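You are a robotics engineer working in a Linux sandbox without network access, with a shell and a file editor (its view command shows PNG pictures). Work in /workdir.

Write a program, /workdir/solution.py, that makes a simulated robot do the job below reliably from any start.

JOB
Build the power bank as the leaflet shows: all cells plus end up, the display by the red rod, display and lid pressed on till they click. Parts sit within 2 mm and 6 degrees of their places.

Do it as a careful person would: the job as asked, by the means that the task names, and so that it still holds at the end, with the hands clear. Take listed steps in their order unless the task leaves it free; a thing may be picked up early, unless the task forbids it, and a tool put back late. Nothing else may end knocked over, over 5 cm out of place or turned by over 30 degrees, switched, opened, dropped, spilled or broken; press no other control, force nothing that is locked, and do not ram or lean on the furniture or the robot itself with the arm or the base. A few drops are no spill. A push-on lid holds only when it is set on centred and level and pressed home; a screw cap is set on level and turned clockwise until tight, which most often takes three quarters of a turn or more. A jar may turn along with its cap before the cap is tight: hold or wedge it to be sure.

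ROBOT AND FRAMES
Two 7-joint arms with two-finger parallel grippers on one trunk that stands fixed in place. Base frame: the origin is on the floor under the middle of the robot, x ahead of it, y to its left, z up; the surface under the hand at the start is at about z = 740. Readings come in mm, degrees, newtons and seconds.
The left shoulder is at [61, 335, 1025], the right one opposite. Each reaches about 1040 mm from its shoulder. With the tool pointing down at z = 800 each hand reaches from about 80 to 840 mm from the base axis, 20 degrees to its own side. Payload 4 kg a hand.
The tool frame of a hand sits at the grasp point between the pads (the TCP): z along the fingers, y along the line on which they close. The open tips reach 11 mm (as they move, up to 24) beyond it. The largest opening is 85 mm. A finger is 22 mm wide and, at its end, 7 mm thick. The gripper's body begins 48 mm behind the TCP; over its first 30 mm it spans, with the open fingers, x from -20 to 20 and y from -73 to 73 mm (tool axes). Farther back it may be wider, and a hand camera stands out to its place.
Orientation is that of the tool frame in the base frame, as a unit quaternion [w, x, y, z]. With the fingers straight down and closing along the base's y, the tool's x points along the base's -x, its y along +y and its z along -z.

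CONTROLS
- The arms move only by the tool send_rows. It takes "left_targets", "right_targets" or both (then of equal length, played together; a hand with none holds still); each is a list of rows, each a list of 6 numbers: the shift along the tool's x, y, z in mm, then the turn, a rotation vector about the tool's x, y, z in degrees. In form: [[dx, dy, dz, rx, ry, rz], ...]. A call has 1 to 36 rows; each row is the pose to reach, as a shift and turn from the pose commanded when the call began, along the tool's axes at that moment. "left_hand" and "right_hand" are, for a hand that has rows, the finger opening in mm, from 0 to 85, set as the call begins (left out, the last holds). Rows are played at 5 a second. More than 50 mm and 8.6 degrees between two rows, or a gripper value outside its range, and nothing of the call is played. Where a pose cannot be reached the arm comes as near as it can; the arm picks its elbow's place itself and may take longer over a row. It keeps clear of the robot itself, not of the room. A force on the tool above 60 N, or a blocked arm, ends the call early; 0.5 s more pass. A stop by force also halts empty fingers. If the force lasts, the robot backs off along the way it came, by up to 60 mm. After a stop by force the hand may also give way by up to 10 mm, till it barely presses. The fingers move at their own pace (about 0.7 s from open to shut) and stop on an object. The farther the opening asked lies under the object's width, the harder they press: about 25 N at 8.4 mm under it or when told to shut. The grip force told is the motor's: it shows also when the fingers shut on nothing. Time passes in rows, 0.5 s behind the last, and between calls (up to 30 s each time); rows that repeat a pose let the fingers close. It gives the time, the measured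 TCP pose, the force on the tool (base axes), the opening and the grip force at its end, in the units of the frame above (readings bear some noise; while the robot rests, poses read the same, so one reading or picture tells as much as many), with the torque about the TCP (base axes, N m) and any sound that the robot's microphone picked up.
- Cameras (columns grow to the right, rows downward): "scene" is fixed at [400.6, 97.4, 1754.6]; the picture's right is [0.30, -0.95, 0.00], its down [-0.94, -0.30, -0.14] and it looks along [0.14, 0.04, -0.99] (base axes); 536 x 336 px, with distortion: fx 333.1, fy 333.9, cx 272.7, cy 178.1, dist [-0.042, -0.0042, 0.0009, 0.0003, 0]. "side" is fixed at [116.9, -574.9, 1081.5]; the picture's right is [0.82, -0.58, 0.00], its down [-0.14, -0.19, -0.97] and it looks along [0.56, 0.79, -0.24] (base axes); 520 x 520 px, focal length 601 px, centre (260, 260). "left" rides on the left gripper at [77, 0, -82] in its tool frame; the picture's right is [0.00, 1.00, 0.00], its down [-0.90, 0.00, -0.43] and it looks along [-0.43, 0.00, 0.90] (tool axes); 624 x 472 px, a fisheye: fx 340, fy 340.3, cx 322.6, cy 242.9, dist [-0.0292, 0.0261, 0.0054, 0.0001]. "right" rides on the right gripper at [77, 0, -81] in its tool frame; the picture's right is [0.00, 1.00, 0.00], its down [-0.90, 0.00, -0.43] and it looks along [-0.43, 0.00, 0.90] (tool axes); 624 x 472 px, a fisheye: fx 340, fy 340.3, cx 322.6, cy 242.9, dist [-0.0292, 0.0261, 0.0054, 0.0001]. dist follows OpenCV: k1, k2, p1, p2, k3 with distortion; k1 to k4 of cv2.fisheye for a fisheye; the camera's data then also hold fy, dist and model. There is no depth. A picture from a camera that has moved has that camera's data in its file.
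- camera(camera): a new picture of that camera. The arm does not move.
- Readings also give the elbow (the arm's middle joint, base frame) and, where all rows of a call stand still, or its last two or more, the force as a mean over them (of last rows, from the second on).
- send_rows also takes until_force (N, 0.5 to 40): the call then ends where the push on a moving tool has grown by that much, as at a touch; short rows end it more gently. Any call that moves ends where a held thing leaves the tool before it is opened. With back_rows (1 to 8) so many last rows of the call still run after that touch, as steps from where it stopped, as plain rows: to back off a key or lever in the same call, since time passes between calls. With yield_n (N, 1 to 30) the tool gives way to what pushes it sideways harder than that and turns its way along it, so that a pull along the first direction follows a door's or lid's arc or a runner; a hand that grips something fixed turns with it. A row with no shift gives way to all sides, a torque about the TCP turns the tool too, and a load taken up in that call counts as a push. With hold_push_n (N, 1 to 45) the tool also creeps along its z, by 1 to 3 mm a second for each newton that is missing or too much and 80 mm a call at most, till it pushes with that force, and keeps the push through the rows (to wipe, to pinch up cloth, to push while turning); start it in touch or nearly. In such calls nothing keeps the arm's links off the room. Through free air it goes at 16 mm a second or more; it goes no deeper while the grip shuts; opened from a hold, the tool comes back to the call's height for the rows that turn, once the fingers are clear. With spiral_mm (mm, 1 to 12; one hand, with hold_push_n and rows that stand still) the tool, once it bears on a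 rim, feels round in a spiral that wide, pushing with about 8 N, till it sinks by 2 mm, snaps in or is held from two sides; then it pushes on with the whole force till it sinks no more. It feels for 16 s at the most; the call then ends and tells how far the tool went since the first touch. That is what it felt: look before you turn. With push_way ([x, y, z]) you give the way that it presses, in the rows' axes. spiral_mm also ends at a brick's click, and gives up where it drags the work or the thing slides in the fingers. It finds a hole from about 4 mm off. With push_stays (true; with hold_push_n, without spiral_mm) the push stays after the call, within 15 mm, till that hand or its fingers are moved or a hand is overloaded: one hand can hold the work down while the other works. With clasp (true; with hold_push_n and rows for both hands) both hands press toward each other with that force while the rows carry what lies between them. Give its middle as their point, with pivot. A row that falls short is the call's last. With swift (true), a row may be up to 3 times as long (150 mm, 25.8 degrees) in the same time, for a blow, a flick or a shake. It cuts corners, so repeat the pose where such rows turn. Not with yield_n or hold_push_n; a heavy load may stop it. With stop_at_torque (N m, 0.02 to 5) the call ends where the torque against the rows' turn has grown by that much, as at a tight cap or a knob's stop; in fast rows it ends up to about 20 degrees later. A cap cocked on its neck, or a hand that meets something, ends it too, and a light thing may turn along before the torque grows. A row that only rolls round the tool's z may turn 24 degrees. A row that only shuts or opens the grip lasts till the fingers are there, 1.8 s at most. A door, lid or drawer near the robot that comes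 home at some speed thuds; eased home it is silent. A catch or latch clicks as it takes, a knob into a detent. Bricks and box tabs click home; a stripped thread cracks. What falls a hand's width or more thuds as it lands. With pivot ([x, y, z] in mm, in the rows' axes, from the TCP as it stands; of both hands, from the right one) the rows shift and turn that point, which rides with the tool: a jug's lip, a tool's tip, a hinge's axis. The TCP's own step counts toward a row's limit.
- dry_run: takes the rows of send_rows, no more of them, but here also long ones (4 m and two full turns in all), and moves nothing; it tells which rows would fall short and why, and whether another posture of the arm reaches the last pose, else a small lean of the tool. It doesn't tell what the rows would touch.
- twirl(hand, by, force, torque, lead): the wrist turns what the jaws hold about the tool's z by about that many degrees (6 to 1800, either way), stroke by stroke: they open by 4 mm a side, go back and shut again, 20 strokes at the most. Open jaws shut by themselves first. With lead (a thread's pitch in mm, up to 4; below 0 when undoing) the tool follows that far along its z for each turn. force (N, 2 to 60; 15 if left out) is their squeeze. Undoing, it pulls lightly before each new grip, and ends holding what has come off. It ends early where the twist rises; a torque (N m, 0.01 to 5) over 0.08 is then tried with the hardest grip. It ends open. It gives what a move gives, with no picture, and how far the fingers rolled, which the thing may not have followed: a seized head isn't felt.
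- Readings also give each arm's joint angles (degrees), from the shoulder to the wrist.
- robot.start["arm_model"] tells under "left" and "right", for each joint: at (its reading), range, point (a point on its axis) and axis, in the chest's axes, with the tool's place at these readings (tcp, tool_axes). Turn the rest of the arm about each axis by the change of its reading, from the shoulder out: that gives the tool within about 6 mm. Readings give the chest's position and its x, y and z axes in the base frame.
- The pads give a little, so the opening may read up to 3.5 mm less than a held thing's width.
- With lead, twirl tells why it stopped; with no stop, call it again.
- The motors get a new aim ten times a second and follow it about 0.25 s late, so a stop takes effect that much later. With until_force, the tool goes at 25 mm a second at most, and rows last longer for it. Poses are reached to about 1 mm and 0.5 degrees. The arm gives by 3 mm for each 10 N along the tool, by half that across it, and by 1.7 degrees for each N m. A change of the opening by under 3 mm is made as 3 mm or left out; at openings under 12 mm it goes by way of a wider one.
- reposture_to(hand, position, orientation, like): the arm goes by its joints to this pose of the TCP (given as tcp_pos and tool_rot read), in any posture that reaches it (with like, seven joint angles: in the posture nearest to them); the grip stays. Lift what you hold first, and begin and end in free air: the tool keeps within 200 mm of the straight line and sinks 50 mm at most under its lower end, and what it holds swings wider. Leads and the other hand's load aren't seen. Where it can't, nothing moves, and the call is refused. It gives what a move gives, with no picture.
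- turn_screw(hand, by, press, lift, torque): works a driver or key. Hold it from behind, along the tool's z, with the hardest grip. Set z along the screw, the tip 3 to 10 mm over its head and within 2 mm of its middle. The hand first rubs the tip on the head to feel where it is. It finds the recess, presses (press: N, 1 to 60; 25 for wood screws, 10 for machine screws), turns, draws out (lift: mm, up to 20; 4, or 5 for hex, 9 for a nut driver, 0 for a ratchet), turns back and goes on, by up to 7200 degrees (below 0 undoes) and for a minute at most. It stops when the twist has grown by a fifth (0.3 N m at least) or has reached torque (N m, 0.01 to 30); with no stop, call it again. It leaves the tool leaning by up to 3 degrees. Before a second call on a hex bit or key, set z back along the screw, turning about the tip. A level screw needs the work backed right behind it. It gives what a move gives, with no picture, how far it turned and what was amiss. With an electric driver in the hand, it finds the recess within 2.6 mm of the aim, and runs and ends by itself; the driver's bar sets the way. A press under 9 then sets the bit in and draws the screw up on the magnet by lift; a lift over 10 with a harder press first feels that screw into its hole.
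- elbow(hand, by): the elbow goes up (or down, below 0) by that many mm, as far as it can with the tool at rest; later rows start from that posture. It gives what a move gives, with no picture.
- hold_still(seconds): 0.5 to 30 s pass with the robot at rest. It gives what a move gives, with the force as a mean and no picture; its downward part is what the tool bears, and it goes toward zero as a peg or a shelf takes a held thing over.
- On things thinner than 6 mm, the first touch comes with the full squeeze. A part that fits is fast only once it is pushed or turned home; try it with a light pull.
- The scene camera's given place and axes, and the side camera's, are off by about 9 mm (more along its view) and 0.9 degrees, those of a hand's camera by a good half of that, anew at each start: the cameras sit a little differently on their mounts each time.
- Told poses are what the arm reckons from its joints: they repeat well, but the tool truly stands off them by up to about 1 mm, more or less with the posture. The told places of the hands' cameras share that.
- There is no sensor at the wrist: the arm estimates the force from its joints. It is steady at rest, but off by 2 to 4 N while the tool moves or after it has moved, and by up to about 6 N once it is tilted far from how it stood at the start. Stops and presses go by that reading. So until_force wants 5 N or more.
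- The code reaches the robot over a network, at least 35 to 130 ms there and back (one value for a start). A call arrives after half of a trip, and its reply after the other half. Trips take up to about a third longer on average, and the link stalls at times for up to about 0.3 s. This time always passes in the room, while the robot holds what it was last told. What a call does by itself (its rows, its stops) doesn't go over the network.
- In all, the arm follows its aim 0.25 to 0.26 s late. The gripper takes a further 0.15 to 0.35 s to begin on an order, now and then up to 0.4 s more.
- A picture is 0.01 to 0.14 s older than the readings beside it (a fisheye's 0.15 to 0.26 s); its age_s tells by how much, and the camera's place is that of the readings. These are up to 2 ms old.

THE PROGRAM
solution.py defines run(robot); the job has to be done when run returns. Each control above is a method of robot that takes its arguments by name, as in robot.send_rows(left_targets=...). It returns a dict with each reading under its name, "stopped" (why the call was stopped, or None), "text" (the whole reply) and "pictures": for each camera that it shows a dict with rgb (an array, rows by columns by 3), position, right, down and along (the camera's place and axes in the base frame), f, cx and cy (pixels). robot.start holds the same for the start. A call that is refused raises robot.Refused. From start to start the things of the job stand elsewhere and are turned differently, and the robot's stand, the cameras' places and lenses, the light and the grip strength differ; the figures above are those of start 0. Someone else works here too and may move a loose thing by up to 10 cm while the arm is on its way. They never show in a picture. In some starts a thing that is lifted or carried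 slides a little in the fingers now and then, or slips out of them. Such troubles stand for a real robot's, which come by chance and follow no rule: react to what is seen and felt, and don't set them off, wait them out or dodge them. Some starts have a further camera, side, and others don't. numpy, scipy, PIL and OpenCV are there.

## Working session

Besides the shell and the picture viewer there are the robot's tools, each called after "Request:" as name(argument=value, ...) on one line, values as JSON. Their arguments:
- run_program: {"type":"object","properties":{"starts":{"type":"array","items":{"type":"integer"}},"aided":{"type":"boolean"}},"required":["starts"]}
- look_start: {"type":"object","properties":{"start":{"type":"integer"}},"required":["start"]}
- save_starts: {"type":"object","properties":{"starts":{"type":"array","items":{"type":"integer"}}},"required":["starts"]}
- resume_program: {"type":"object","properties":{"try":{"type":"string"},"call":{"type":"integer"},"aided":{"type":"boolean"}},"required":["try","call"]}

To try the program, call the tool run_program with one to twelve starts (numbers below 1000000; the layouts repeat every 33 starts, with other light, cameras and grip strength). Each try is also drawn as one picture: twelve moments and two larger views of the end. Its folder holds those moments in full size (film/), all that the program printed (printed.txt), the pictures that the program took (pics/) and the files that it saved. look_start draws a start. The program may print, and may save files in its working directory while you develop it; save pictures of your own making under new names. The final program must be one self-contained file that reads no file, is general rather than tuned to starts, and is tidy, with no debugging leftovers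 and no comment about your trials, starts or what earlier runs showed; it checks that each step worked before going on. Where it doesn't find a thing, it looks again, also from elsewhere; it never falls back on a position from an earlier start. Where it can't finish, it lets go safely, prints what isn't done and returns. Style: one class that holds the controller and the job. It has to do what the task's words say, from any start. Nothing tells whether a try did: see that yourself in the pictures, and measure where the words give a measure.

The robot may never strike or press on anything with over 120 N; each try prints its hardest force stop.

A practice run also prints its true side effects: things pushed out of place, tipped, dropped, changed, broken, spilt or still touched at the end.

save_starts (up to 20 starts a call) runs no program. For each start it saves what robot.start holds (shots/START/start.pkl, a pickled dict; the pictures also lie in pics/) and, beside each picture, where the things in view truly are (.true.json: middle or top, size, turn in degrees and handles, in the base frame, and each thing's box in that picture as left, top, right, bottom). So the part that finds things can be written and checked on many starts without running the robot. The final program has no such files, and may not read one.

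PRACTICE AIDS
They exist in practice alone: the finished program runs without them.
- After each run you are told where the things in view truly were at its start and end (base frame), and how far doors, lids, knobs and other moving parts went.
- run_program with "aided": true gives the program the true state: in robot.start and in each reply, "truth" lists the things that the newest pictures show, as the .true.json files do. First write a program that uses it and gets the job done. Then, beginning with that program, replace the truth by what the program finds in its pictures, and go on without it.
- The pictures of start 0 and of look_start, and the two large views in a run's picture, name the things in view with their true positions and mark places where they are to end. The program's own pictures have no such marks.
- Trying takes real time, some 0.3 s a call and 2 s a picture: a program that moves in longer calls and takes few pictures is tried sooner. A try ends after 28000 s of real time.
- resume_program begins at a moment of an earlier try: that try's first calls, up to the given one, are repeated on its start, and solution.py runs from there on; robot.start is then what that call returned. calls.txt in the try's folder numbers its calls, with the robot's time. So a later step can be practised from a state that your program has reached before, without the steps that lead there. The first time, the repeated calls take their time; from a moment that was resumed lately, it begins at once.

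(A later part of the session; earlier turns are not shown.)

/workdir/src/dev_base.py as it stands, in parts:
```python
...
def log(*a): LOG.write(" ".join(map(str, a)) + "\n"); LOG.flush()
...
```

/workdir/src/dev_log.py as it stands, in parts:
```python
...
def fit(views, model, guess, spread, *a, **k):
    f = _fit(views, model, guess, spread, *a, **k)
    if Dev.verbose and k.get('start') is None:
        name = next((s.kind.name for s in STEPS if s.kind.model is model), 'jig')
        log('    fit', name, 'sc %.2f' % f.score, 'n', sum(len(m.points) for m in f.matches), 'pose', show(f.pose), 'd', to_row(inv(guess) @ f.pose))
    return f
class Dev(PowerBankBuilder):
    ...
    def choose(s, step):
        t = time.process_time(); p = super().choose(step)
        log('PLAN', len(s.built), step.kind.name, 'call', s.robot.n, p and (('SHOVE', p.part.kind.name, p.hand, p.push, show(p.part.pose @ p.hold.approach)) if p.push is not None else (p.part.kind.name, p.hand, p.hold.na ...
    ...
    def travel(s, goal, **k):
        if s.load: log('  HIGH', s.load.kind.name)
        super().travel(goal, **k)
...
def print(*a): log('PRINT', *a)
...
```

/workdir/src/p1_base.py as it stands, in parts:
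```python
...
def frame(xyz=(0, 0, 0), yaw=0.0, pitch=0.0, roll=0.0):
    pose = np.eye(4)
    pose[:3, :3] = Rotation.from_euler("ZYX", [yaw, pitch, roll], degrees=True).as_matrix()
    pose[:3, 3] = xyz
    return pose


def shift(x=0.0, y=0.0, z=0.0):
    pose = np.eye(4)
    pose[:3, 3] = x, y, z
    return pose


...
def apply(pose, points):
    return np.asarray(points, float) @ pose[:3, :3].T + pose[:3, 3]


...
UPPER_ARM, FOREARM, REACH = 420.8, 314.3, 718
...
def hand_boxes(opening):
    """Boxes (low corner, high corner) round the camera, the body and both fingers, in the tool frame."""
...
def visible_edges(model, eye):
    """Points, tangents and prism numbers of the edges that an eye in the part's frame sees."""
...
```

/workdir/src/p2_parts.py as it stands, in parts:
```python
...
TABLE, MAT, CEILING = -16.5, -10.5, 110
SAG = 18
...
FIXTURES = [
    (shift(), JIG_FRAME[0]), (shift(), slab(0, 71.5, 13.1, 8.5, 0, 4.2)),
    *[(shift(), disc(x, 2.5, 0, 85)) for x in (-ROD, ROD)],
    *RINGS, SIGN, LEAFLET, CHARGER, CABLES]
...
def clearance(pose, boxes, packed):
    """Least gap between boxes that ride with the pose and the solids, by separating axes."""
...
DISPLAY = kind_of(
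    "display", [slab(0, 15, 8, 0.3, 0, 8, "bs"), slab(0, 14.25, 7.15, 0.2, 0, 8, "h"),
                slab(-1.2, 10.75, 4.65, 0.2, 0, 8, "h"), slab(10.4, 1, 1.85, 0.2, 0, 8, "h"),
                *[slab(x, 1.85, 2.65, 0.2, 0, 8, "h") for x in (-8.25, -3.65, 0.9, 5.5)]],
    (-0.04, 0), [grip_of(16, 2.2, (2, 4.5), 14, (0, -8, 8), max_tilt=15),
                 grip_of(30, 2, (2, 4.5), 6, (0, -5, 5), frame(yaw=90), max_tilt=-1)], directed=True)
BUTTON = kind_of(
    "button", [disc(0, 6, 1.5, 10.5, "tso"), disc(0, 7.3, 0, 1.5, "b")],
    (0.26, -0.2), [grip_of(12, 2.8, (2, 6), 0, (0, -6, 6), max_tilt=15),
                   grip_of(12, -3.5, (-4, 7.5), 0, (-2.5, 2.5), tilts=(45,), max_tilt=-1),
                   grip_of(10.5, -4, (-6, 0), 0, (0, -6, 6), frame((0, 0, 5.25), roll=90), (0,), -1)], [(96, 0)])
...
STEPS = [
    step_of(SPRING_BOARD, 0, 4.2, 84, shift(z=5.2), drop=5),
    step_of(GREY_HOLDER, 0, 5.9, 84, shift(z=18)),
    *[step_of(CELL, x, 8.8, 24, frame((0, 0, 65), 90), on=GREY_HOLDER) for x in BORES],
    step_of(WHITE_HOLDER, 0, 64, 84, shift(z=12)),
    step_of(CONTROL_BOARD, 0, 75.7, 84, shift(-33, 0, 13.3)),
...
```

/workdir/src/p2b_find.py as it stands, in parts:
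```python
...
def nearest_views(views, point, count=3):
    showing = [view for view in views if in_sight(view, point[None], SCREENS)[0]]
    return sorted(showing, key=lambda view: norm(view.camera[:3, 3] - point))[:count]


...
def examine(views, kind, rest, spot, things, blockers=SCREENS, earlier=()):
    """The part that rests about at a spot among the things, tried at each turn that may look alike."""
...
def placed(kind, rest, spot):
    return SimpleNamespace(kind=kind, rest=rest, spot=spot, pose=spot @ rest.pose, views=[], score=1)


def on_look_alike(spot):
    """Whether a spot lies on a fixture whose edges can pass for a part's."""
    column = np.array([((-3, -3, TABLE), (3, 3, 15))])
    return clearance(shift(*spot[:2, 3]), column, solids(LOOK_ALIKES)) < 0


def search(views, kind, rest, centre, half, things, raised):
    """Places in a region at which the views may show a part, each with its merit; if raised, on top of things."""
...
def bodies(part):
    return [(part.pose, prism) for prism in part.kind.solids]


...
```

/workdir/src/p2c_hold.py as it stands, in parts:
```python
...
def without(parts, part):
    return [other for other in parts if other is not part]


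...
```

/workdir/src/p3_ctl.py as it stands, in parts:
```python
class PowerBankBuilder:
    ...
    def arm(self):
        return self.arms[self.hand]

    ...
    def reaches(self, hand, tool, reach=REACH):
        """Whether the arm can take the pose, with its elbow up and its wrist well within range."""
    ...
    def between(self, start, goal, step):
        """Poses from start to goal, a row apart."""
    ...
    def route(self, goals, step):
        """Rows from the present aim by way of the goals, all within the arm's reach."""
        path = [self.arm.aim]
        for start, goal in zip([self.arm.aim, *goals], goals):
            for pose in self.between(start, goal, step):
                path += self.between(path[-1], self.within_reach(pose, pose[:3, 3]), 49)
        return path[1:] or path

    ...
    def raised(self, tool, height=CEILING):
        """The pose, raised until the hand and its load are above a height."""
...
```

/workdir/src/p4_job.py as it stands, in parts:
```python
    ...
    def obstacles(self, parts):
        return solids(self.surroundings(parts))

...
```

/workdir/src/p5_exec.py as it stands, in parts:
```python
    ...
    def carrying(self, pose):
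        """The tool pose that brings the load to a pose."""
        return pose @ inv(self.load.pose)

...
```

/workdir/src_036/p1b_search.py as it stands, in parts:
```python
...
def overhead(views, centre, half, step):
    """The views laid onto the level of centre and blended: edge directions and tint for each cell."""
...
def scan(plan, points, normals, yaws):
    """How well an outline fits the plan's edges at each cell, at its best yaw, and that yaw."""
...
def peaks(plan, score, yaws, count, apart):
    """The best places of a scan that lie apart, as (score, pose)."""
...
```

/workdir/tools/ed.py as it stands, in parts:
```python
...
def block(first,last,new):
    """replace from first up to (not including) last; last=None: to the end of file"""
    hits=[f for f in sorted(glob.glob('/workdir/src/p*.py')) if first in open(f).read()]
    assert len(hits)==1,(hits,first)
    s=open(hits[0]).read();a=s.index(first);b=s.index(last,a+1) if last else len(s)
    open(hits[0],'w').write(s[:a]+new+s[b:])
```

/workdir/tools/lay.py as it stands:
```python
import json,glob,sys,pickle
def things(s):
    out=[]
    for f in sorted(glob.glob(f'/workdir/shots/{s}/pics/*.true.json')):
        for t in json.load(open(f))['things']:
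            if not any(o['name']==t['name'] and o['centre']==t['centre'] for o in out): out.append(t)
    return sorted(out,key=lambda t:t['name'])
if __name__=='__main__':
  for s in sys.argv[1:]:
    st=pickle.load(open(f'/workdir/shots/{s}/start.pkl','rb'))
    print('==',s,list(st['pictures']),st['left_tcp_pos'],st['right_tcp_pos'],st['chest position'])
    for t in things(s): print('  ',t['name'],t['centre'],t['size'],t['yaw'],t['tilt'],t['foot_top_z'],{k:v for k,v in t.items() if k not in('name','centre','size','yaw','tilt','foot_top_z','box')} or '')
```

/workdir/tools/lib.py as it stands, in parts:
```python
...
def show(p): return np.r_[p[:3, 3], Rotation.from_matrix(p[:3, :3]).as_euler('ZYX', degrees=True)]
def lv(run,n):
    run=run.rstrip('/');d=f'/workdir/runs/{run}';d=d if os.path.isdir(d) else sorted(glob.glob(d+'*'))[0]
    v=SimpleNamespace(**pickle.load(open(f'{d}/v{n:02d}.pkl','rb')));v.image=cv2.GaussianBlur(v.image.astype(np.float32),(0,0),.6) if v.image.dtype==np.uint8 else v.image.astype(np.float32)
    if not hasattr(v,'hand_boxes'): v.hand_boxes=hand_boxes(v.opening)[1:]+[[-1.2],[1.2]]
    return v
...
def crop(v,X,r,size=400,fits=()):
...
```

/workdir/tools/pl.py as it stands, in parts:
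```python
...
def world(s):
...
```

```bash
cd /workdir/tools; export OMP_NUM_THREADS=1 OPENBLAS_NUM_THREADS=1; cat > t_carry.py <<'EOF'
from pl import *
def ways(self, goal, vias):
    load, start, goal = self.load, self.arm.aim, self.carrying(goal)
    things = self.obstacles(self.loose)
    riders = (shift(), hand_boxes(load.hold.width)), (load.pose, np.array(list(map(box_of, load.kind.solids))))
    level = min(start[2, 3], goal[2, 3]) - SAG
    ends = [shift(z=level - pose[2, 3]) @ pose for pose in (start, goal)]
    def cleared(*corners):
        path = [corners[0]] + [p for a, b in zip(corners, corners[1:]) for p in self.between(a, b, 20)]; heights = []
        for pose in path:
            pose = self.raised(pose, 0)
            while pose[2, 3] < 200 and any(clearance(pose @ rider, boxes, things) < 9 for rider, boxes in riders):
                pose = shift(z=6) @ pose
            heights.append(pose[2, 3] + SAG)
        path = [shift(z=height - level) @ pose for pose, height in zip(path, maximum_filter1d(heights, 3))]
        rows = self.route([*path, goal], 13)
        ok = all(self.reaches(self.hand, pose, REACH + 5) for pose in self.route(path, 24))
        return np.array([(r @ load.pose)[2, 3] for r in rows]) if ok else None
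    out = [cleared(*ends)]
    way = ends[1][:3, 3] - ends[0][:3, 3]; mid = (ends[0][:3, 3] + ends[1][:3, 3]) / 2
    line = [ends[0], *self.between(*ends, 20)]
    for side, share in vias:
        via = line[int(share * (len(line) - 1))].copy(); via[:3, 3] = mid + side * np.cross(way, (0, 0, 1)) / norm(way)
        out.append(cleared(ends[0], via, ends[1]))
    return out
V = [(s, h) for s in (0, 60, -60, 130, -130) for h in (0.5, 0, 1)][1:]
for s in map(int, sys.argv[1:]):
    B = world(s); out = []
    for step in STEPS:
        for k in range(4):
            q = B.choose(step)
            if not q or q.push is not None: break
            p = q.part; B.hand = q.hand; B.loose = without(B.loose, p)
            B.arm.aim = shift(z=15) @ p.pose @ q.hold.twin @ q.hold.approach
            B.load = SimpleNamespace(kind=p.kind, hold=q.hold, pose=inv(q.hold.tool))
            if q.moved: goal = shift(z=30) @ q.goal
            else:
                lift = max(step.entry + 9 + 0.15 * step.kind.body.high, 93) - step.pose[2, 3]
                goal = shift(0, np.sign(B.arm.aim[1, 3]) * step.aside, lift) @ q.goal
            t0 = time.time(); W = ways(B, goal, V); B.load = None
            cost = [np.inf if w is None else np.sum((w + 16) ** 2) / 1e4 for w in W]; b = int(np.argmin(cost))
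            if W[0] is None: print('R', s, p.kind.name, 'unreach', b)
            else: print('R', s, p.kind.name.split()[0], len(W[0]), (W[0] > 70).sum(), len(W[b]), (W[b] > 70).sum(), '%.0f %.0f' % (cost[0], cost[b]), b and V[b - 1], '%.1fs' % (time.time() - t0), flush=True)
            if not q.moved: break
            B.loose.append(q.moved)
        B.built.append(step)
EOF
(python3 t_carry.py 0 3 6 9 12 15 18 21 > /tmp/c1.txt &  python3 t_carry.py 1 5 8 11 24 27 30 32 > /tmp/c2.txt; wait); cat /tmp/c1.txt /tmp/c2.txt | awk '$1=="R" && $4!="unreach"{n[$3]++;a[$3]+=$4;b[$3]+=$5;c[$3]+=$6;d[$3]+=$7} END{for(k in n) printf "%s n%d rows %.0f high %.1f | rows %.0f high %.1f\n",k,n[k],a[k]/n[k],b[k]/n[k],c[k]/n[k],d[k]/n[k]}'; cat /tmp/c1.txt /tmp/c2.txt | awk '$4=="unreach" || $8>1.25*$9' | head -70
```

```text
display n23 rows 31 high 7.9 | rows 32 high 3.7
cell n100 rows 33 high 2.9 | rows 34 high 2.1
lid n16 rows 37 high 18.7 | rows 46 high 10.1
grey n17 rows 36 high 11.8 | rows 37 high 6.1
white n16 rows 34 high 17.7 | rows 36 high 8.4
control n18 rows 36 high 13.4 | rows 38 high 3.2
spring n16 rows 31 high 3.2 | rows 33 high 3.2
button n18 rows 28 high 9.8 | rows 30 high 5.9
sleeve n20 rows 35 high 6.8 | rows 34 high 2.6
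R 0 grey 50 34 45 12 54 25 (60, 1) 6.4s
R 0 cell 26 2 27 2 12 7 (-60, 0.5) 1.0s
R 0 control 32 13 31 3 25 10 (60, 1) 2.2s
R 0 display 61 27 59 0 46 8 (-130, 0) 2.5s
R 0 display 39 18 42 5 21 11 (130, 0) 2.9s
R 0 lid 38 20 48 10 33 19 (130, 1) 2.9s
R 3 spring 33 2 35 2 13 8 (60, 0.5) 2.5s
R 3 cell 24 8 27 2 14 7 (-60, 1) 1.2s
R 3 white 57 37 52 20 59 35 (130, 1) 5.2s
R 3 control 28 3 32 3 15 10 (60, 0.5) 2.0s
R 3 sleeve 45 20 40 3 35 9 (0, 1) 2.6s
R 3 lid 42 18 51 9 28 18 (130, 0) 2.0s
R 6 spring 33 3 35 3 13 9 (60, 0.5) 1.9s
R 6 cell 26 2 27 2 12 7 (-60, 0.5) 1.1s
R 6 white 32 21 33 3 27 11 (-60, 0.5) 3.9s
R 6 control 37 30 49 3 49 16 (130, 0.5) 5.7s
R 6 lid 38 24 43 10 41 17 (130, 0) 2.2s
R 9 grey 23 3 24 3 11 7 (-60, 0.5) 1.4s
R 9 cell 26 2 27 2 12 7 (-60, 0.5) 3.0s
R 9 control 49 14 53 3 27 15 (130, 0.5) 1.8s
R 9 display 52 26 55 0 45 8 (-130, 1) 3.2s
R 9 display 20 12 25 5 14 9 (60, 0.5) 1.8s
R 9 button 18 11 20 6 12 9 (60, 0.5) 1.6s
R 9 lid 36 17 47 10 24 19 (130, 0.5) 2.8s
R 12 grey 47 25 58 3 42 27 (0, 0) 3.6s
R 12 cell 47 2 42 2 13 9 (-130, 0.5) 2.9s
R 12 cell 33 2 32 2 9 7 (-60, 0.5) 2.7s
R 12 cell 26 2 27 2 12 7 (-60, 0.5) 1.3s
R 12 white 32 21 34 3 27 16 (-60, 0.5) 1.5s
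R 12 control 41 24 49 0 41 11 (-130, 0.5) 3.2s
R 12 control 43 29 43 3 46 15 (130, 0.5) 5.6s
R 12 lid 52 23 51 11 39 20 (130, 1) 2.5s
R 15 grey 34 2 36 3 12 9 (-60, 0.5) 1.3s
R 15 cell 28 8 31 2 14 8 (-60, 0.5) 1.1s
R 15 white 32 21 42 3 27 12 (-130, 0.5) 1.5s
R 15 lid 37 17 47 11 30 19 (130, 0) 1.6s
R 18 spring 31 2 34 2 12 9 (60, 0.5) 1.7s
R 18 cell 45 2 45 2 12 9 (-60, 1) 2.0s
R 18 cell 26 2 27 2 12 7 (-60, 0.5) 1.3s
R 18 display 35 10 35 6 13 10 (130, 0.5) 2.5s
R 18 button 18 12 19 6 13 9 (60, 0.5) 2.4s
R 18 lid 35 19 43 10 32 18 (130, 1) 2.1s
R 21 spring 33 3 36 3 14 11 (60, 0.5) 2.3s
R 21 grey 33 3 36 3 12 9 (-60, 0.5) 2.3s
R 21 cell 26 2 27 2 12 7 (-60, 0.5) 1.4s
R 21 white 33 3 38 3 15 11 (0, 1) 2.4s
R 21 control 34 24 28 3 38 10 (60, 0.5) 3.7s
R 21 lid 34 22 47 10 37 19 (130, 1) 1.6s
R 1 spring 31 2 34 2 12 9 (60, 0.5) 3.3s
R 1 grey 45 14 30 3 29 8 (-60, 0.5) 3.2s
R 1 cell 28 8 31 2 14 8 (-60, 0.5) 1.9s
R 1 white 32 21 33 3 27 12 (-60, 0.5) 1.5s
R 1 lid 39 19 44 9 27 17 (130, 0) 3.1s
R 5 cell 28 8 31 2 14 8 (-60, 0.5) 2.3s
R 5 control 45 3 46 3 19 14 (60, 1) 2.0s
R 5 button 47 8 42 10 21 16 (-60, 0.5) 3.0s
R 5 lid 32 16 41 11 24 18 (60, 0.5) 2.7s
R 8 spring 33 3 35 3 13 9 (60, 0.5) 2.3s
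R 8 grey 54 21 49 3 35 10 (-130, 0) 2.8s
R 8 cell 33 3 29 2 9 7 (0, 0) 3.7s
R 8 cell 28 8 31 2 14 8 (-60, 0.5) 1.8s
R 8 sleeve 63 20 56 0 44 9 (-130, 1) 4.7s
R 8 lid 30 17 43 10 26 18 (130, 0.5) 2.8s
R 11 spring 33 2 35 2 12 8 (60, 0.5) 1.2s
R 11 cell 28 3 28 3 9 7 (-60, 0) 2.3s
R 11 cell 26 2 27 2 12 7 (-60, 0.5) 1.6s
R 11 control 37 3 37 3 18 11 (60, 0.5) 1.4s
R 11 sleeve 59 25 43 3 45 10 (0, 1) 3.9s
R 11 lid 31 16 47 10 23 18 (130, 0) 3.9s
R 24 spring 29 3 34 2 12 8 (60, 0.5) 1.7s
```

```bash
cd /workdir; cat > /tmp/e2.py <<'EOF'
import sys; sys.path.insert(0,'/workdir/tools'); from ed import *
block('    def carry(self, goal):','    def carrying(', '''    def way_over(self, things, *corners):
        """Poses by way of level corners, raised no more than the things ask, with room for the load to sag."""
        load, heights = self.load, []
        riders = (shift(), hand_boxes(load.hold.width)), (load.pose, np.array(list(map(box_of, load.kind.solids))))
        path = [corners[0], *[pose for ends in zip(corners, corners[1:]) for pose in self.between(*ends, 20)]]
        for pose in path:
            pose = self.raised(pose, 0)
            while pose[2, 3] < 200 and any(clearance(pose @ rider, boxes, things) < 9 for rider, boxes in riders):
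                pose = shift(z=6) @ pose
            heights.append(pose[2, 3] + SAG)
        return [shift(z=height - pose[2, 3]) @ pose for pose, height in zip(path, maximum_filter1d(heights, 3))]

    def carry(self, goal):
        """Takes the load slowly to a pose, by the way that keeps it lowest and farthest from the bench's edge."""
        goal, things = self.carrying(goal), self.obstacles(self.loose)
        level = min(self.arm.aim[2, 3], goal[2, 3]) - SAG
        start, end = (shift(z=level - pose[2, 3]) @ pose for pose in (self.arm.aim, goal))
        line, (dx, dy, _) = self.between(start, end, 20), (end - start)[:3, 3]
        middle = frame((start + end)[:3, 3] / 2, np.degrees(np.arctan2(dy, dx)))
        vias = [shift(*apply(middle, (0, side, 0)) - turned[:3, 3]) @ turned
                for turned in (line[len(line) // 2], start, end) for side in (0, 60, -60, 130, -130)]

        def risk(way):
            _, y, z = np.array([(row @ self.load.pose)[:3, 3] for row in self.route([*way, goal], 13)]).T
            return np.sum((z - TABLE) ** 2 + np.minimum(y + 60, 0) ** 2)

        for way in sorted((self.way_over(things, start, via, end) for via in vias), key=risk):
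            if all(self.reaches(self.hand, pose, REACH + 5) for pose in self.route(way, 24)):
                return self.move(*way, goal, step=13)
        self.travel(goal)

''')
EOF
python3 /tmp/e2.py; cd tools; export OMP_NUM_THREADS=1 OPENBLAS_NUM_THREADS=1; cat > t_carry.py <<'EOF'
from pl import *
for s in map(int, sys.argv[1:]):
    B = world(s); out = []; paths = []
    def move(*goals, step=45, grip=None): paths.append(B.route(goals, step))
    B.move = move; t1 = time.time()
    for step in STEPS:
        for k in range(4):
            q = B.choose(step)
            if not q or q.push is not None: break
            p = q.part; B.hand = q.hand; B.loose = without(B.loose, p)
            B.arm.aim = shift(z=15) @ p.pose @ q.hold.twin @ q.hold.approach
            B.load = SimpleNamespace(kind=p.kind, hold=q.hold, pose=inv(q.hold.tool))
            if q.moved: goal = shift(z=30) @ q.goal
            else:
                lift = max(step.entry + 9 + 0.15 * step.kind.body.high, 93) - step.pose[2, 3]
                goal = shift(0, np.sign(B.arm.aim[1, 3]) * step.aside, lift) @ q.goal
            t0 = time.time(); B.carry(goal); W = np.array([(r @ B.load.pose)[:3, 3] for r in paths[-1]]); B.load = None
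            print('R', s, p.kind.name.split()[0], len(W), (W[:, 2] > 70).sum(), 'ymin %.0f ymax %.0f' % (W[:, 1].min(), W[:, 1].max()), 'from', W[0].round(), '%.1fs' % (time.time() - t0), flush=True)
            if not q.moved: break
            B.loose.append(q.moved)
        B.built.append(step)
EOF
(python3 t_carry.py 0 3 6 9 12 15 18 21 > /tmp/c1.txt &  python3 t_carry.py 1 5 8 11 24 27 30 32 > /tmp/c2.txt; wait); cat /tmp/c1.txt /tmp/c2.txt | awk '$1=="R" {n[$3]++;a[$3]+=$4;b[$3]+=$5;t[$3]+=$NF} END{for(k in n) printf "%s n%d rows %.0f high %.1f t %.1f\n",k,n[k],a[k]/n[k],b[k]/n[k],t[k]/n[k]}'; head -32 /tmp/c1.txt
```

```text
display n23 rows 32 high 4.2 t 1.6
cell n100 rows 34 high 2.1 t 1.8
lid n16 rows 37 high 13.2 t 2.2
grey n17 rows 38 high 6.2 t 2.7
white n16 rows 36 high 8.4 t 2.5
control n18 rows 37 high 3.2 t 2.6
spring n16 rows 33 high 3.2 t 1.9
button n18 rows 31 high 6.1 t 1.8
sleeve n20 rows 33 high 2.6 t 1.9
R 0 spring 35 3 ymin 56 ymax 143 from [215. 110.  22.] 2.8s
R 0 grey 45 12 ymin 55 ymax 172 from [-284.  172.   17.] 5.4s
R 0 cell 40 3 ymin -102 ymax -55 from [ 160. -102.   11.] 4.0s
R 0 cell 35 2 ymin -60 ymax -55 from [215. -60.  17.] 2.4s
R 0 cell 46 2 ymin -62 ymax -55 from [304. -62.  17.] 4.6s
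R 0 cell 27 2 ymin -87 ymax -5 from [160.  -5.  17.] 1.8s
R 0 cell 31 2 ymin -88 ymax -5 from [215.  -5.  17.] 2.1s
R 0 cell 30 2 ymin -55 ymax -5 from [270.  -5.  17.] 2.1s
R 0 white 32 20 ymin 10 ymax 55 from [-215.   10.   11.] 3.1s
R 0 control 31 3 ymin 55 ymax 146 from [ 90. 103.  17.] 3.4s
R 0 display 59 0 ymin -72 ymax 190 from [243. 190.  11.] 3.7s
R 0 display 36 11 ymin -72 ymax -44 from [-180.  -72.   11.] 3.5s
R 0 button 21 6 ymin 44 ymax 99 from [39. 75. 17.] 2.9s
R 0 sleeve 29 3 ymin 55 ymax 160 from [-162.  160.   11.] 2.4s
R 0 lid 40 15 ymin -88 ymax -44 from [-290.  -88.   14.] 3.2s
R 3 spring 35 2 ymin 56 ymax 143 from [215. 110.  22.] 2.2s
R 3 grey 34 19 ymin 55 ymax 70 from [-215.   70.   17.] 2.3s
R 3 cell 33 3 ymin -130 ymax -55 from [ 201. -130.    8.] 2.7s
R 3 cell 35 2 ymin -60 ymax -55 from [215. -60.  17.] 1.5s
R 3 cell 39 2 ymin -60 ymax -55 from [270. -60.  17.] 1.9s
R 3 cell 27 2 ymin -83 ymax -2 from [131.  -2.  17.] 1.1s
R 3 cell 31 2 ymin -88 ymax -5 from [215.  -5.  17.] 1.5s
R 3 cell 30 2 ymin -55 ymax -5 from [270.  -5.  17.] 1.8s
R 3 white 52 20 ymin -93 ymax 55 from [-303.   16.   11.] 4.2s
R 3 control 32 3 ymin 53 ymax 114 from [215.  53.  18.] 1.1s
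R 3 display 34 5 ymin 44 ymax 163 from [245. 163.  11.] 0.9s
R 3 button 51 6 ymin 45 ymax 180 from [322. 180.  17.] 1.9s
R 3 sleeve 40 3 ymin 55 ymax 128 from [-150.  128.   11.] 2.2s
R 3 lid 43 16 ymin -77 ymax -44 from [-320.  -77.   14.] 2.5s
R 6 spring 35 3 ymin 56 ymax 143 from [215. 110.  22.] 2.0s
R 6 grey 47 3 ymin 55 ymax 149 from [-144.  149.   11.] 3.6s
R 6 cell 39 2 ymin -55 ymax -51 from [139. -51.  17.] 2.7s
```

```bash
cd /workdir/runs; grep -v "    fit\|view\|  mv\|      T" 041_start447/log.txt | tail -32 | cut -c1-200; echo; grep -v "    fit\|view\|      T" 041_start444/log.txt | tail -52 | grep -v "^right_\|^left_" | cut -c1-200
```

```text
PLAN 10 display call 961 None 0s
PRINT Setback: there is no way to take the display
STOCK 27s
    sleeve True [-287.25  191.12  -11.89  120.28    0.18    0.17] sc 0.72 st 0.01 m 1.45
    lid True [-245.81  -34.69  -11.25  -26.37   -0.11   -0.41] sc 0.74 st 0.01 m 1.24
    button True [ 40.23  47.17 -10.51  -0.     0.01  -0.01] sc 0.55 st 0.00 m 1.17
STOCK 20s
    sleeve True [-286.94  191.4   -11.81  120.22    0.11   -0.05] sc 0.70 st 0.00 m 0.00
    lid True [-245.82  -34.75  -11.42  -26.36   -0.15   -0.77] sc 0.74 st 0.01 m 0.00
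    button True [ 40.25  47.14 -10.52  -0.     0.01  -0.02] sc 0.55 st 0.00 m 0.00
STOCK 8s
    sleeve True [-286.92  191.19  -11.66  120.35    0.2     0.21] sc 0.77 st 0.02 m 0.00
    lid True [-245.3   -34.77  -10.96  -26.37   -0.03    0.08] sc 0.77 st 0.01 m 0.00
    button True [ 40.78  46.88 -10.55   0.     0.02  -0.04] sc 0.68 st 0.01 m 0.00
STOCK 18s
    sleeve True [-286.92  191.19  -11.66  120.35    0.2     0.21] sc 0.77 st 0.02 m 0.00
    lid True [-245.3   -34.78  -10.96  -26.37   -0.03    0.09] sc 0.77 st 0.01 m 0.00
    button True [ 40.78  46.85 -10.56   0.     0.02  -0.06] sc 0.68 st 0.01 m 0.00
STOCK 8s
    sleeve True [-286.75  191.14  -11.68  120.3     0.19   -0.3 ] sc 0.73 st 0.00 m 0.00
    lid True [-246.03  -35.16  -11.28  -26.46   -0.08    0.03] sc 0.73 st 0.01 m 0.00
    button True [ 40.27  47.03 -10.55   0.    -0.01   0.02] sc 0.49 st 0.01 m 0.00
STOCK 18s
    sleeve True [-286.65  191.2   -11.77  120.3     0.22   -0.36] sc 0.70 st 0.01 m 0.00
    lid True [-246.03  -35.18  -11.31  -26.45   -0.1    -0.  ] sc 0.73 st 0.01 m 0.00
    button True [ 40.28  46.97 -10.61   0.    -0.01   0.04] sc 0.49 st 0.01 m 0.00
PLAN 10 display call 1114 None 0s
PRINT Setback: there is no way to take the display
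PRINT Not fitted: display
PRINT Not fitted: button
PRINT Not fitted: sleeve
PRINT Not fitted: lid

  mv l call 822 t 1480 [-284.76  199.62  193.55   92.2 ] e [  -1.1  -104.6  -121.08]    F [-1.1, -0.3, -0.6] o 1.6  load None
PRINT Setback: the left arm fell short
  mv l call 823 t 1482 [-284.46  200.22  193.95   92.19] e [ 0.62  0.32 -0.34]    F [-1.7, -0.7, 0.1] o 12.0  load None
  mv l call 825 t 1484 [-284.46  199.32  244.45   92.65] e [-0.34  0.33 -0.81]    F [-1.2, -1.5, 0.0] o 12.0  load None
  mv r call 839 t 1505 [116.06 100.97 203.57 116.1 ] e [ 0.93 -0.5   0.8 ]    F [-1.4, 0.0, 0.9] o 85.2  load None
STOCK 11s
    lid True [-281.39  -52.    -10.8    13.6    -0.04    0.25] sc 0.70 st 0.01 m 0.00
    sleeve False [ -9.97 -20.52  14.13   0.     0.42 113.3 ] sc 0.40 st 0.00 m 0.91
PLAN 12 sleeve call 850 None 0s
PRINT Setback: there is no way to take the sleeve
  mv r call 851 t 1530 [ 120.45 -103.94  205.27  125.86] e [-0.27 -0.06 -0.19]    F [-0.2, -1.1, -0.2] o 85.2  load None
  mv r call 853 t 1532 [ 120.15 -103.24  255.97  125.86] e [ 0.51  0.09 -0.76]    F [1.9, 0.5, 1.3] o 85.2  load None
  mv l call 870 t 1556 [-297.85  100.02  206.55   94.25] e [-0.05 -0.32 -1.55]    F [-0.5, -0.2, -0.7] o 85.2  load None
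STOCK 18s
    lid True [-281.25  -52.18  -10.63   13.66    0.04    0.23] sc 0.70 st 0.00 m 1.35
    sleeve False [156.31 209.88   4.06   0.14  -0.01  90.07] sc 0.40 st 0.02 m 0.89
PLAN 12 sleeve call 878 ('sleeve', 'left', (50, 0, 180), 0, 'cost 21.0', ('detour', array([  0. , 100. , -10.5,   0. ,   0. ,   0. ]))) 0s
STOCK 5s
    lid True [-281.25  -52.18  -10.63   13.66    0.04    0.23] sc 0.70 st 0.00 m 1.35
STOCK 4s
    lid True [-281.25  -52.18  -10.63   13.66    0.04    0.23] sc 0.70 st 0.00 m 1.35
STOCK 7s
    lid True [-281.25  -52.18  -10.63   13.66    0.04    0.23] sc 0.70 st 0.00 m 1.35
  REVIEW sleeve False [156.31 209.88   4.06   0.14  -0.01  90.07] sc 0.40 st 0.02
STOCK 16s
    lid True [-281.63  -52.27  -10.87   13.61    0.03    0.5 ] sc 0.71 st 0.01 m 0.00
STOCK 26s
    lid True [-281.62  -52.28  -10.85   13.61    0.03    0.32] sc 0.71 st 0.01 m 0.00
STOCK 12s
    lid True [-281.22  -52.38  -10.85   13.57    0.01    0.18] sc 0.68 st 0.00 m 0.00
    sleeve False [  1.15 -17.5   14.45   0.15  -0.   100.98] sc 0.40 st 0.00 m 1.00
PLAN 12 sleeve call 962 ('sleeve', 'right', (50, 0, 0), 0, 'cost 23.5', ('detour', array([ 90. , 100. , -10.5, -45. ,   0. ,   0. ]))) 0s
STOCK 5s
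    lid True [-281.22  -52.38  -10.85   13.57    0.01    0.18] sc 0.68 st 0.00 m 0.00
  REVIEW sleeve True [  0.22 -19.03  14.59  -0.01   0.29 108.79] sc 0.49 st 0.01
PLAN 12 sleeve call 968 None 0s
PRINT Setback: there is no way to take the sleeve
  mv r call 969 t 1784 [-14.54 -88.46 141.37  62.31] e [0.38 0.07 0.24]    F [1.8, -0.2, -0.2] o 85.2  load None
  mv r call 971 t 1786 [-14.84 -88.76 191.77  62.31] e [ 0.05 -0.02 -0.09]    F [0.1, -0.7, 0.2] o 85.2  load None
PRINT Not fitted: sleeve
PRINT Not fitted: lid
```

```bash
cd /workdir/runs; grep -v "    fit\|view\|  mv\|      T" 041_start447/log.txt | grep -A28 "TESTSLIP display" | cut -c1-200; echo; grep -v "    fit\|view\|      T" 041_start444/log.txt | grep -A42 "TESTSLIP sleeve" | grep -v "^right_" | cut -c1-260
```

```text
TESTSLIP display call 655 [47. 51.] z41 [(array([58., 64., -6.]), 51.0, 0)]
PRINT Setback: the display was let fall
STOCK 7s
    sleeve True [-287.13  191.51  -11.65  120.22    0.18    0.13] sc 0.74 st 0.02 m 0.00
    button True [ 40.51  47.59 -10.47   0.    -0.01  -0.05] sc 0.61 st 0.00 m 0.00
    lid True [-245.93  -34.75  -11.26  -26.38   -0.06   -2.61] sc 0.76 st 0.01 m 0.00
STOCK 20s
    sleeve True [-287.02  191.6   -11.6   120.24    0.19    0.05] sc 0.70 st 0.00 m 0.00
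    button True [ 40.51  47.62 -10.41   0.    -0.01  -0.06] sc 0.62 st 0.00 m 0.00
    lid True [-245.93  -34.75  -11.26  -26.38   -0.06   -2.64] sc 0.76 st 0.01 m 0.00
STOCK 7s
    sleeve True [-287.07  191.37  -11.55  120.36    0.18    0.18] sc 0.76 st 0.04 m 0.00
    button True [ 41.07  46.87 -10.53   0.    -0.    -0.03] sc 0.61 st 0.02 m 0.00
    lid True [-245.3   -34.5   -10.74  -26.35   -0.06   -0.16] sc 0.77 st 0.01 m 0.00
STOCK 19s
    sleeve True [-287.06  191.36  -11.53  120.36    0.19    0.17] sc 0.75 st 0.04 m 0.00
    button True [ 41.06  46.86 -10.52   0.    -0.    -0.03] sc 0.62 st 0.02 m 0.00
    lid True [-245.3   -34.5   -10.74  -26.35   -0.06   -0.16] sc 0.77 st 0.01 m 0.00
STOCK 9s
    sleeve True [-286.77  191.13  -11.68  120.22    0.19   -0.1 ] sc 0.79 st 0.01 m 0.00
    button True [ 40.46  46.97 -10.54   0.     0.    -0.01] sc 0.54 st 0.02 m 0.00
    lid True [-246.06  -35.12  -11.11  -26.49   -0.02   -0.08] sc 0.73 st 0.01 m 0.00
STOCK 18s
    sleeve True [-286.78  191.09  -11.73  120.22    0.22   -0.07] sc 0.74 st 0.00 m 0.00
    button True [ 40.49  46.97 -10.48   0.     0.01  -0.  ] sc 0.49 st 0.02 m 0.00
    lid True [-246.05  -35.13  -11.15  -26.5    -0.01   -0.03] sc 0.73 st 0.01 m 0.00
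PLAN 10 display call 808 None 0s
PRINT Setback: there is no way to take the display
STOCK 26s

TESTSLIP sleeve call 779 [-233.  166.] z60 [(array([-313.,  234.,    3.]), 46.0, 93)]
PRINT Setback: the sleeve was let fall
  mv l call 780 t 1402 [-233.06  166.03  140.45   69.02] e [-0.11 -0.59 -0.06]    F [-1.1, 0.6, 0.0] o 51.2  load None
  mv l call 782 t 1404 [-232.26  165.73  190.55   69.04] e [-0.1   0.17 -0.06]    F [-1.5, -1.7, -0.7] o 51.2  load None
  mv r call 796 t 1425 [115.36 100.07 203.97 116.21] e [ 0.43 -1.52  0.39]    F [0.0, 0.0, 1.0] o 85.2  load None
STOCK 11s
    lid True [-281.73  -52.42  -10.68   13.65   -0.01    0.37] sc 0.68 st 0.01 m 0.00
    sleeve False [-340.76  269.5     5.05   46.49    3.05   90.57] sc 0.54 st 0.04 m 1.08
PLAN 12 sleeve call 807 ('sleeve', 'left', (50, 0, 180), 0, 'cost 22.1', ('detour', array([  0. , 100. , -10.5,   0. ,   0. ,   0. ]))) 0s
  REVIEW sleeve True [-346.79  264.85    5.21   45.94    1.46   91.25] sc 0.48 st 0.04
PLAN 12 sleeve call 811 ('sleeve', 'left', (50, 0, 180), 0, 'cost 21.3', ('detour', array([  0. , 100. , -10.5,   0. ,   0. ,   0. ]))) 0s
  REVIEW sleeve True [-346.66  264.79    4.63   44.78   -0.27   89.89] sc 0.49 st 0.04
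  mv l call 816 t 1467 [-266.66  183.62   70.05   44.69] e [-0.26 -0.14  0.61] 9   F [-0.9, -0.8, -0.5] o 22.0  load None
  mv l call 819 t 1470 [-265.86  183.02   33.15   44.69] e [-0.11  0.67  0.04] 9   F [-1.5, 0.0, 1.1] o 22.0  load None
  mv l call 820 t 1472 [-282.66  198.82   33.05   44.82] e [-0.91 -0.1   0.76] 9   F [-0.8, -0.7, -0.8] o 22.0  load None
SHORT clock: 1473.4
left_tcp_pos: [769.3, 365.3, 795.2]
left_tool_rot: [-0.322, 0.867, -0.355, 0.138]
left_wrist_force: [-2.3, 1.2, 5.1]
left_mean force: [-1.68, 0.33, 2.89]
left_torque: [0.04, -0.45, 0.4]
left_opening: 8.8
left_grip_force: 42.5
left_joint angles: [3.9, 58.3, -12.8, 77.6, 74.7, 44.2, -21.0]
left_elbow: [416.9, 311.0, 1247.1]
  mv l call 822 t 1480 [-284.76  199.62  193.55   92.2 ] e [  -1.1  -104.6  -121.08]    F [-1.1, -0.3, -0.6] o 1.6  load None
PRINT Setback: the left arm fell short
  mv l call 823 t 1482 [-284.46  200.22  193.95   92.19] e [ 0.62  0.32 -0.34]    F [-1.7, -0.7, 0.1] o 12.0  load None
  mv l call 825 t 1484 [-284.46  199.32  244.45   92.65] e [-0.34  0.33 -0.81]    F [-1.2, -1.5, 0.0] o 12.0  load None
  mv r call 839 t 1505 [116.06 100.97 203.57 116.1 ] e [ 0.93 -0.5   0.8 ]    F [-1.4, 0.0, 0.9] o 85.2  load None
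STOCK 11s
    lid True [-281.39  -52.    -10.8    13.6    -0.04    0.25] sc 0.70 st 0.01 m 0.00
    sleeve False [ -9.97 -20.52  14.13   0.     0.42 113.3 ] sc 0.40 st 0.00 m 0.91
PLAN 12 sleeve call 850 None 0s
PRINT Setback: there is no way to take the sleeve
```

```bash
cd /workdir/tools; export OMP_NUM_THREADS=1 OPENBLAS_NUM_THREADS=1; grep -A22 "TESTSLIP display" ../runs/041_start447/log.txt | grep "view\|STOCK" | head -12; cat > t_x.py <<'EOF'
from lib import *
L=open('/workdir/runs/041_start447/log.txt').read().split('TESTSLIP display')[1].split('STOCK')[0]
N=[int(l.split()[1]) for l in L.splitlines() if l.startswith('  view')]
V=[lv('041_start447',i) for i in N]
things=[b for p in STEPS[:10] for b in bodies(p)]+FIXTURES+bodies(placed(BUTTON,BUTTON.rests[0],frame((40.5,47.5,MAT))))
near=nearest_views(V,np.array((58,64,MAT)))
print([V.index(v) if False else [k for k,w in enumerate(V) if w is v][0] for v in near])
p=examine(near,DISPLAY,DISPLAY.rests[0],frame((58,64,MAT),141),things);print(show(p.pose),p.score,p.stain,p.shows)
for q in search(V,DISPLAY,DISPLAY.rests[0],(0,20),(440,260),things,False): print(show(q.pose),q.score,q.stain,q.merit)
f=fit(near,DISPLAY.model,p.pose,(1,1,1,1,1,1))
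ims=[crop(v,(58,64,-6),45,400,[f]) for v in V]
cv2.imwrite('/tmp/a.png',np.vstack([np.hstack(ims[:4]),np.hstack(ims[4:])])[...,::-1])
EOF
python3 t_x.py
```

```text
  view 145 t 1176
  view 146 t 1180
  view 147 t 1183
  view 148 t 1187
  view 149 t 1195
  view 150 t 1198
  view 151 t 1201
  view 152 t 1205
STOCK 7s
[4, 0, 5]
[ 58.73  63.71 -10.5  -38.51   0.    -0.  ] 0.3892901370725759 0.037444024603487565 True
```

View /tmp/a.png

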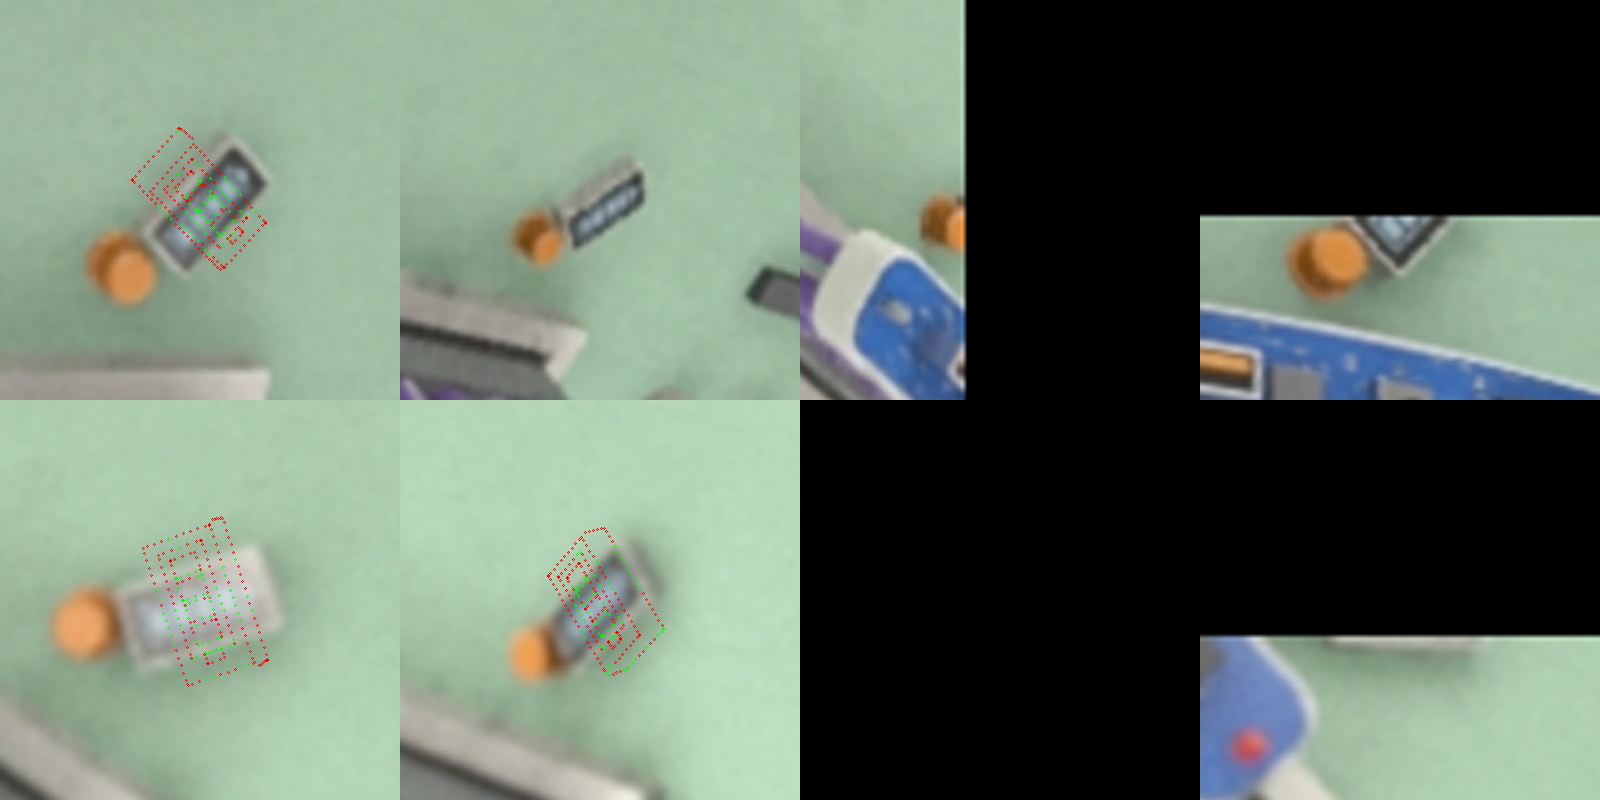

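```bash
cd /workdir/tools; export OMP_NUM_THREADS=1 OPENBLAS_NUM_THREADS=1; cat > t_x.py <<'EOF'
from lib import *
V=[lv('041_start447',i) for i in range(145,153)]
things=[b for p in STEPS[:10] for b in bodies(p)]+FIXTURES+bodies(placed(BUTTON,BUTTON.rests[0],frame((40.5,47.5,MAT))))
near=nearest_views(V,np.array((58,64,MAT)))
p=examine(near,DISPLAY,DISPLAY.rests[0],frame((58,64,MAT),51),things);print(show(p.pose),p.score,p.stain,p.shows)
kind=DISPLAY;rest=kind.rests[0]
points, tangents, _ = visible_edges(kind.model, apply(inv(rest.pose), (0, 0, 1e4)))
level = np.median(points[:, 2]);keep = (np.abs(points[:, 2] - level) < 4) & (np.abs(tangents[:, 2]) < 0.5);length = np.ptp(points[:, 0])
yaws = range(0, 180, int(550 / max(length, 50)))
plan = overhead(V, (0,20, MAT - 1 + level), (440,260), 1.5)
score, best_yaw = scan(plan, points[keep, :2], tangents[keep][:, [1, 0]] * (1, -1), yaws)
for s,spot in peaks(plan,score,best_yaw,25,18): print('%.2f'%s,show(spot)[[0,1,3]],on_look_alike(spot))
m=plan.maps[...,:2];im=np.dstack([128+200*m[...,0],128+200*m[...,1],norm(m,axis=2)*255])[::-1]
cv2.imwrite('/tmp/a.png',cv2.resize(np.clip(im,0,255).astype(np.uint8),None,fx=2.5,fy=2.5))
EOF
python3 t_x.py
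```

```text
[ 59.22  63.42 -10.55  51.16  -0.02   0.03] 0.5418342072889665 0.004048681670880333 True
0.29 [178.5  53.    0. ] False
0.28 [250.5  54.5 176. ] False
0.28 [178.5 110.    0. ] False
0.27 [252.  111.5 176. ] False
0.25 [58.5 63.5 55. ] False
0.22 [220.5  53.    0. ] False
0.22 [229.5 110.    0. ] False
0.22 [201.  53.   0.] False
0.22 [204. 110.   0.] False
0.21 [16.5 18.5  0. ] True
0.21 [172.5 270.5   0. ] True
0.21 [-18.  210.5   0. ] True
0.20 [-19.5  18.5 176. ] True
0.20 [-123.   267.5  154. ] True
0.20 [-187.5  -64.    66. ] False
0.19 [  3.  210.5   0. ] True
0.19 [-208.5  -53.5  154. ] False
0.18 [216.  -4.  44.] False
0.18 [270.   -5.5  44. ] False
0.18 [196.5 270.5  66. ] True
0.17 [ 33. -19.   0.] True
0.17 [-408.   264.5  121. ] False
0.17 [-306.   -4.   66.] False
0.17 [-268.5  -23.5  154. ] False
0.17 [217.5 -59.5  44. ] False
```

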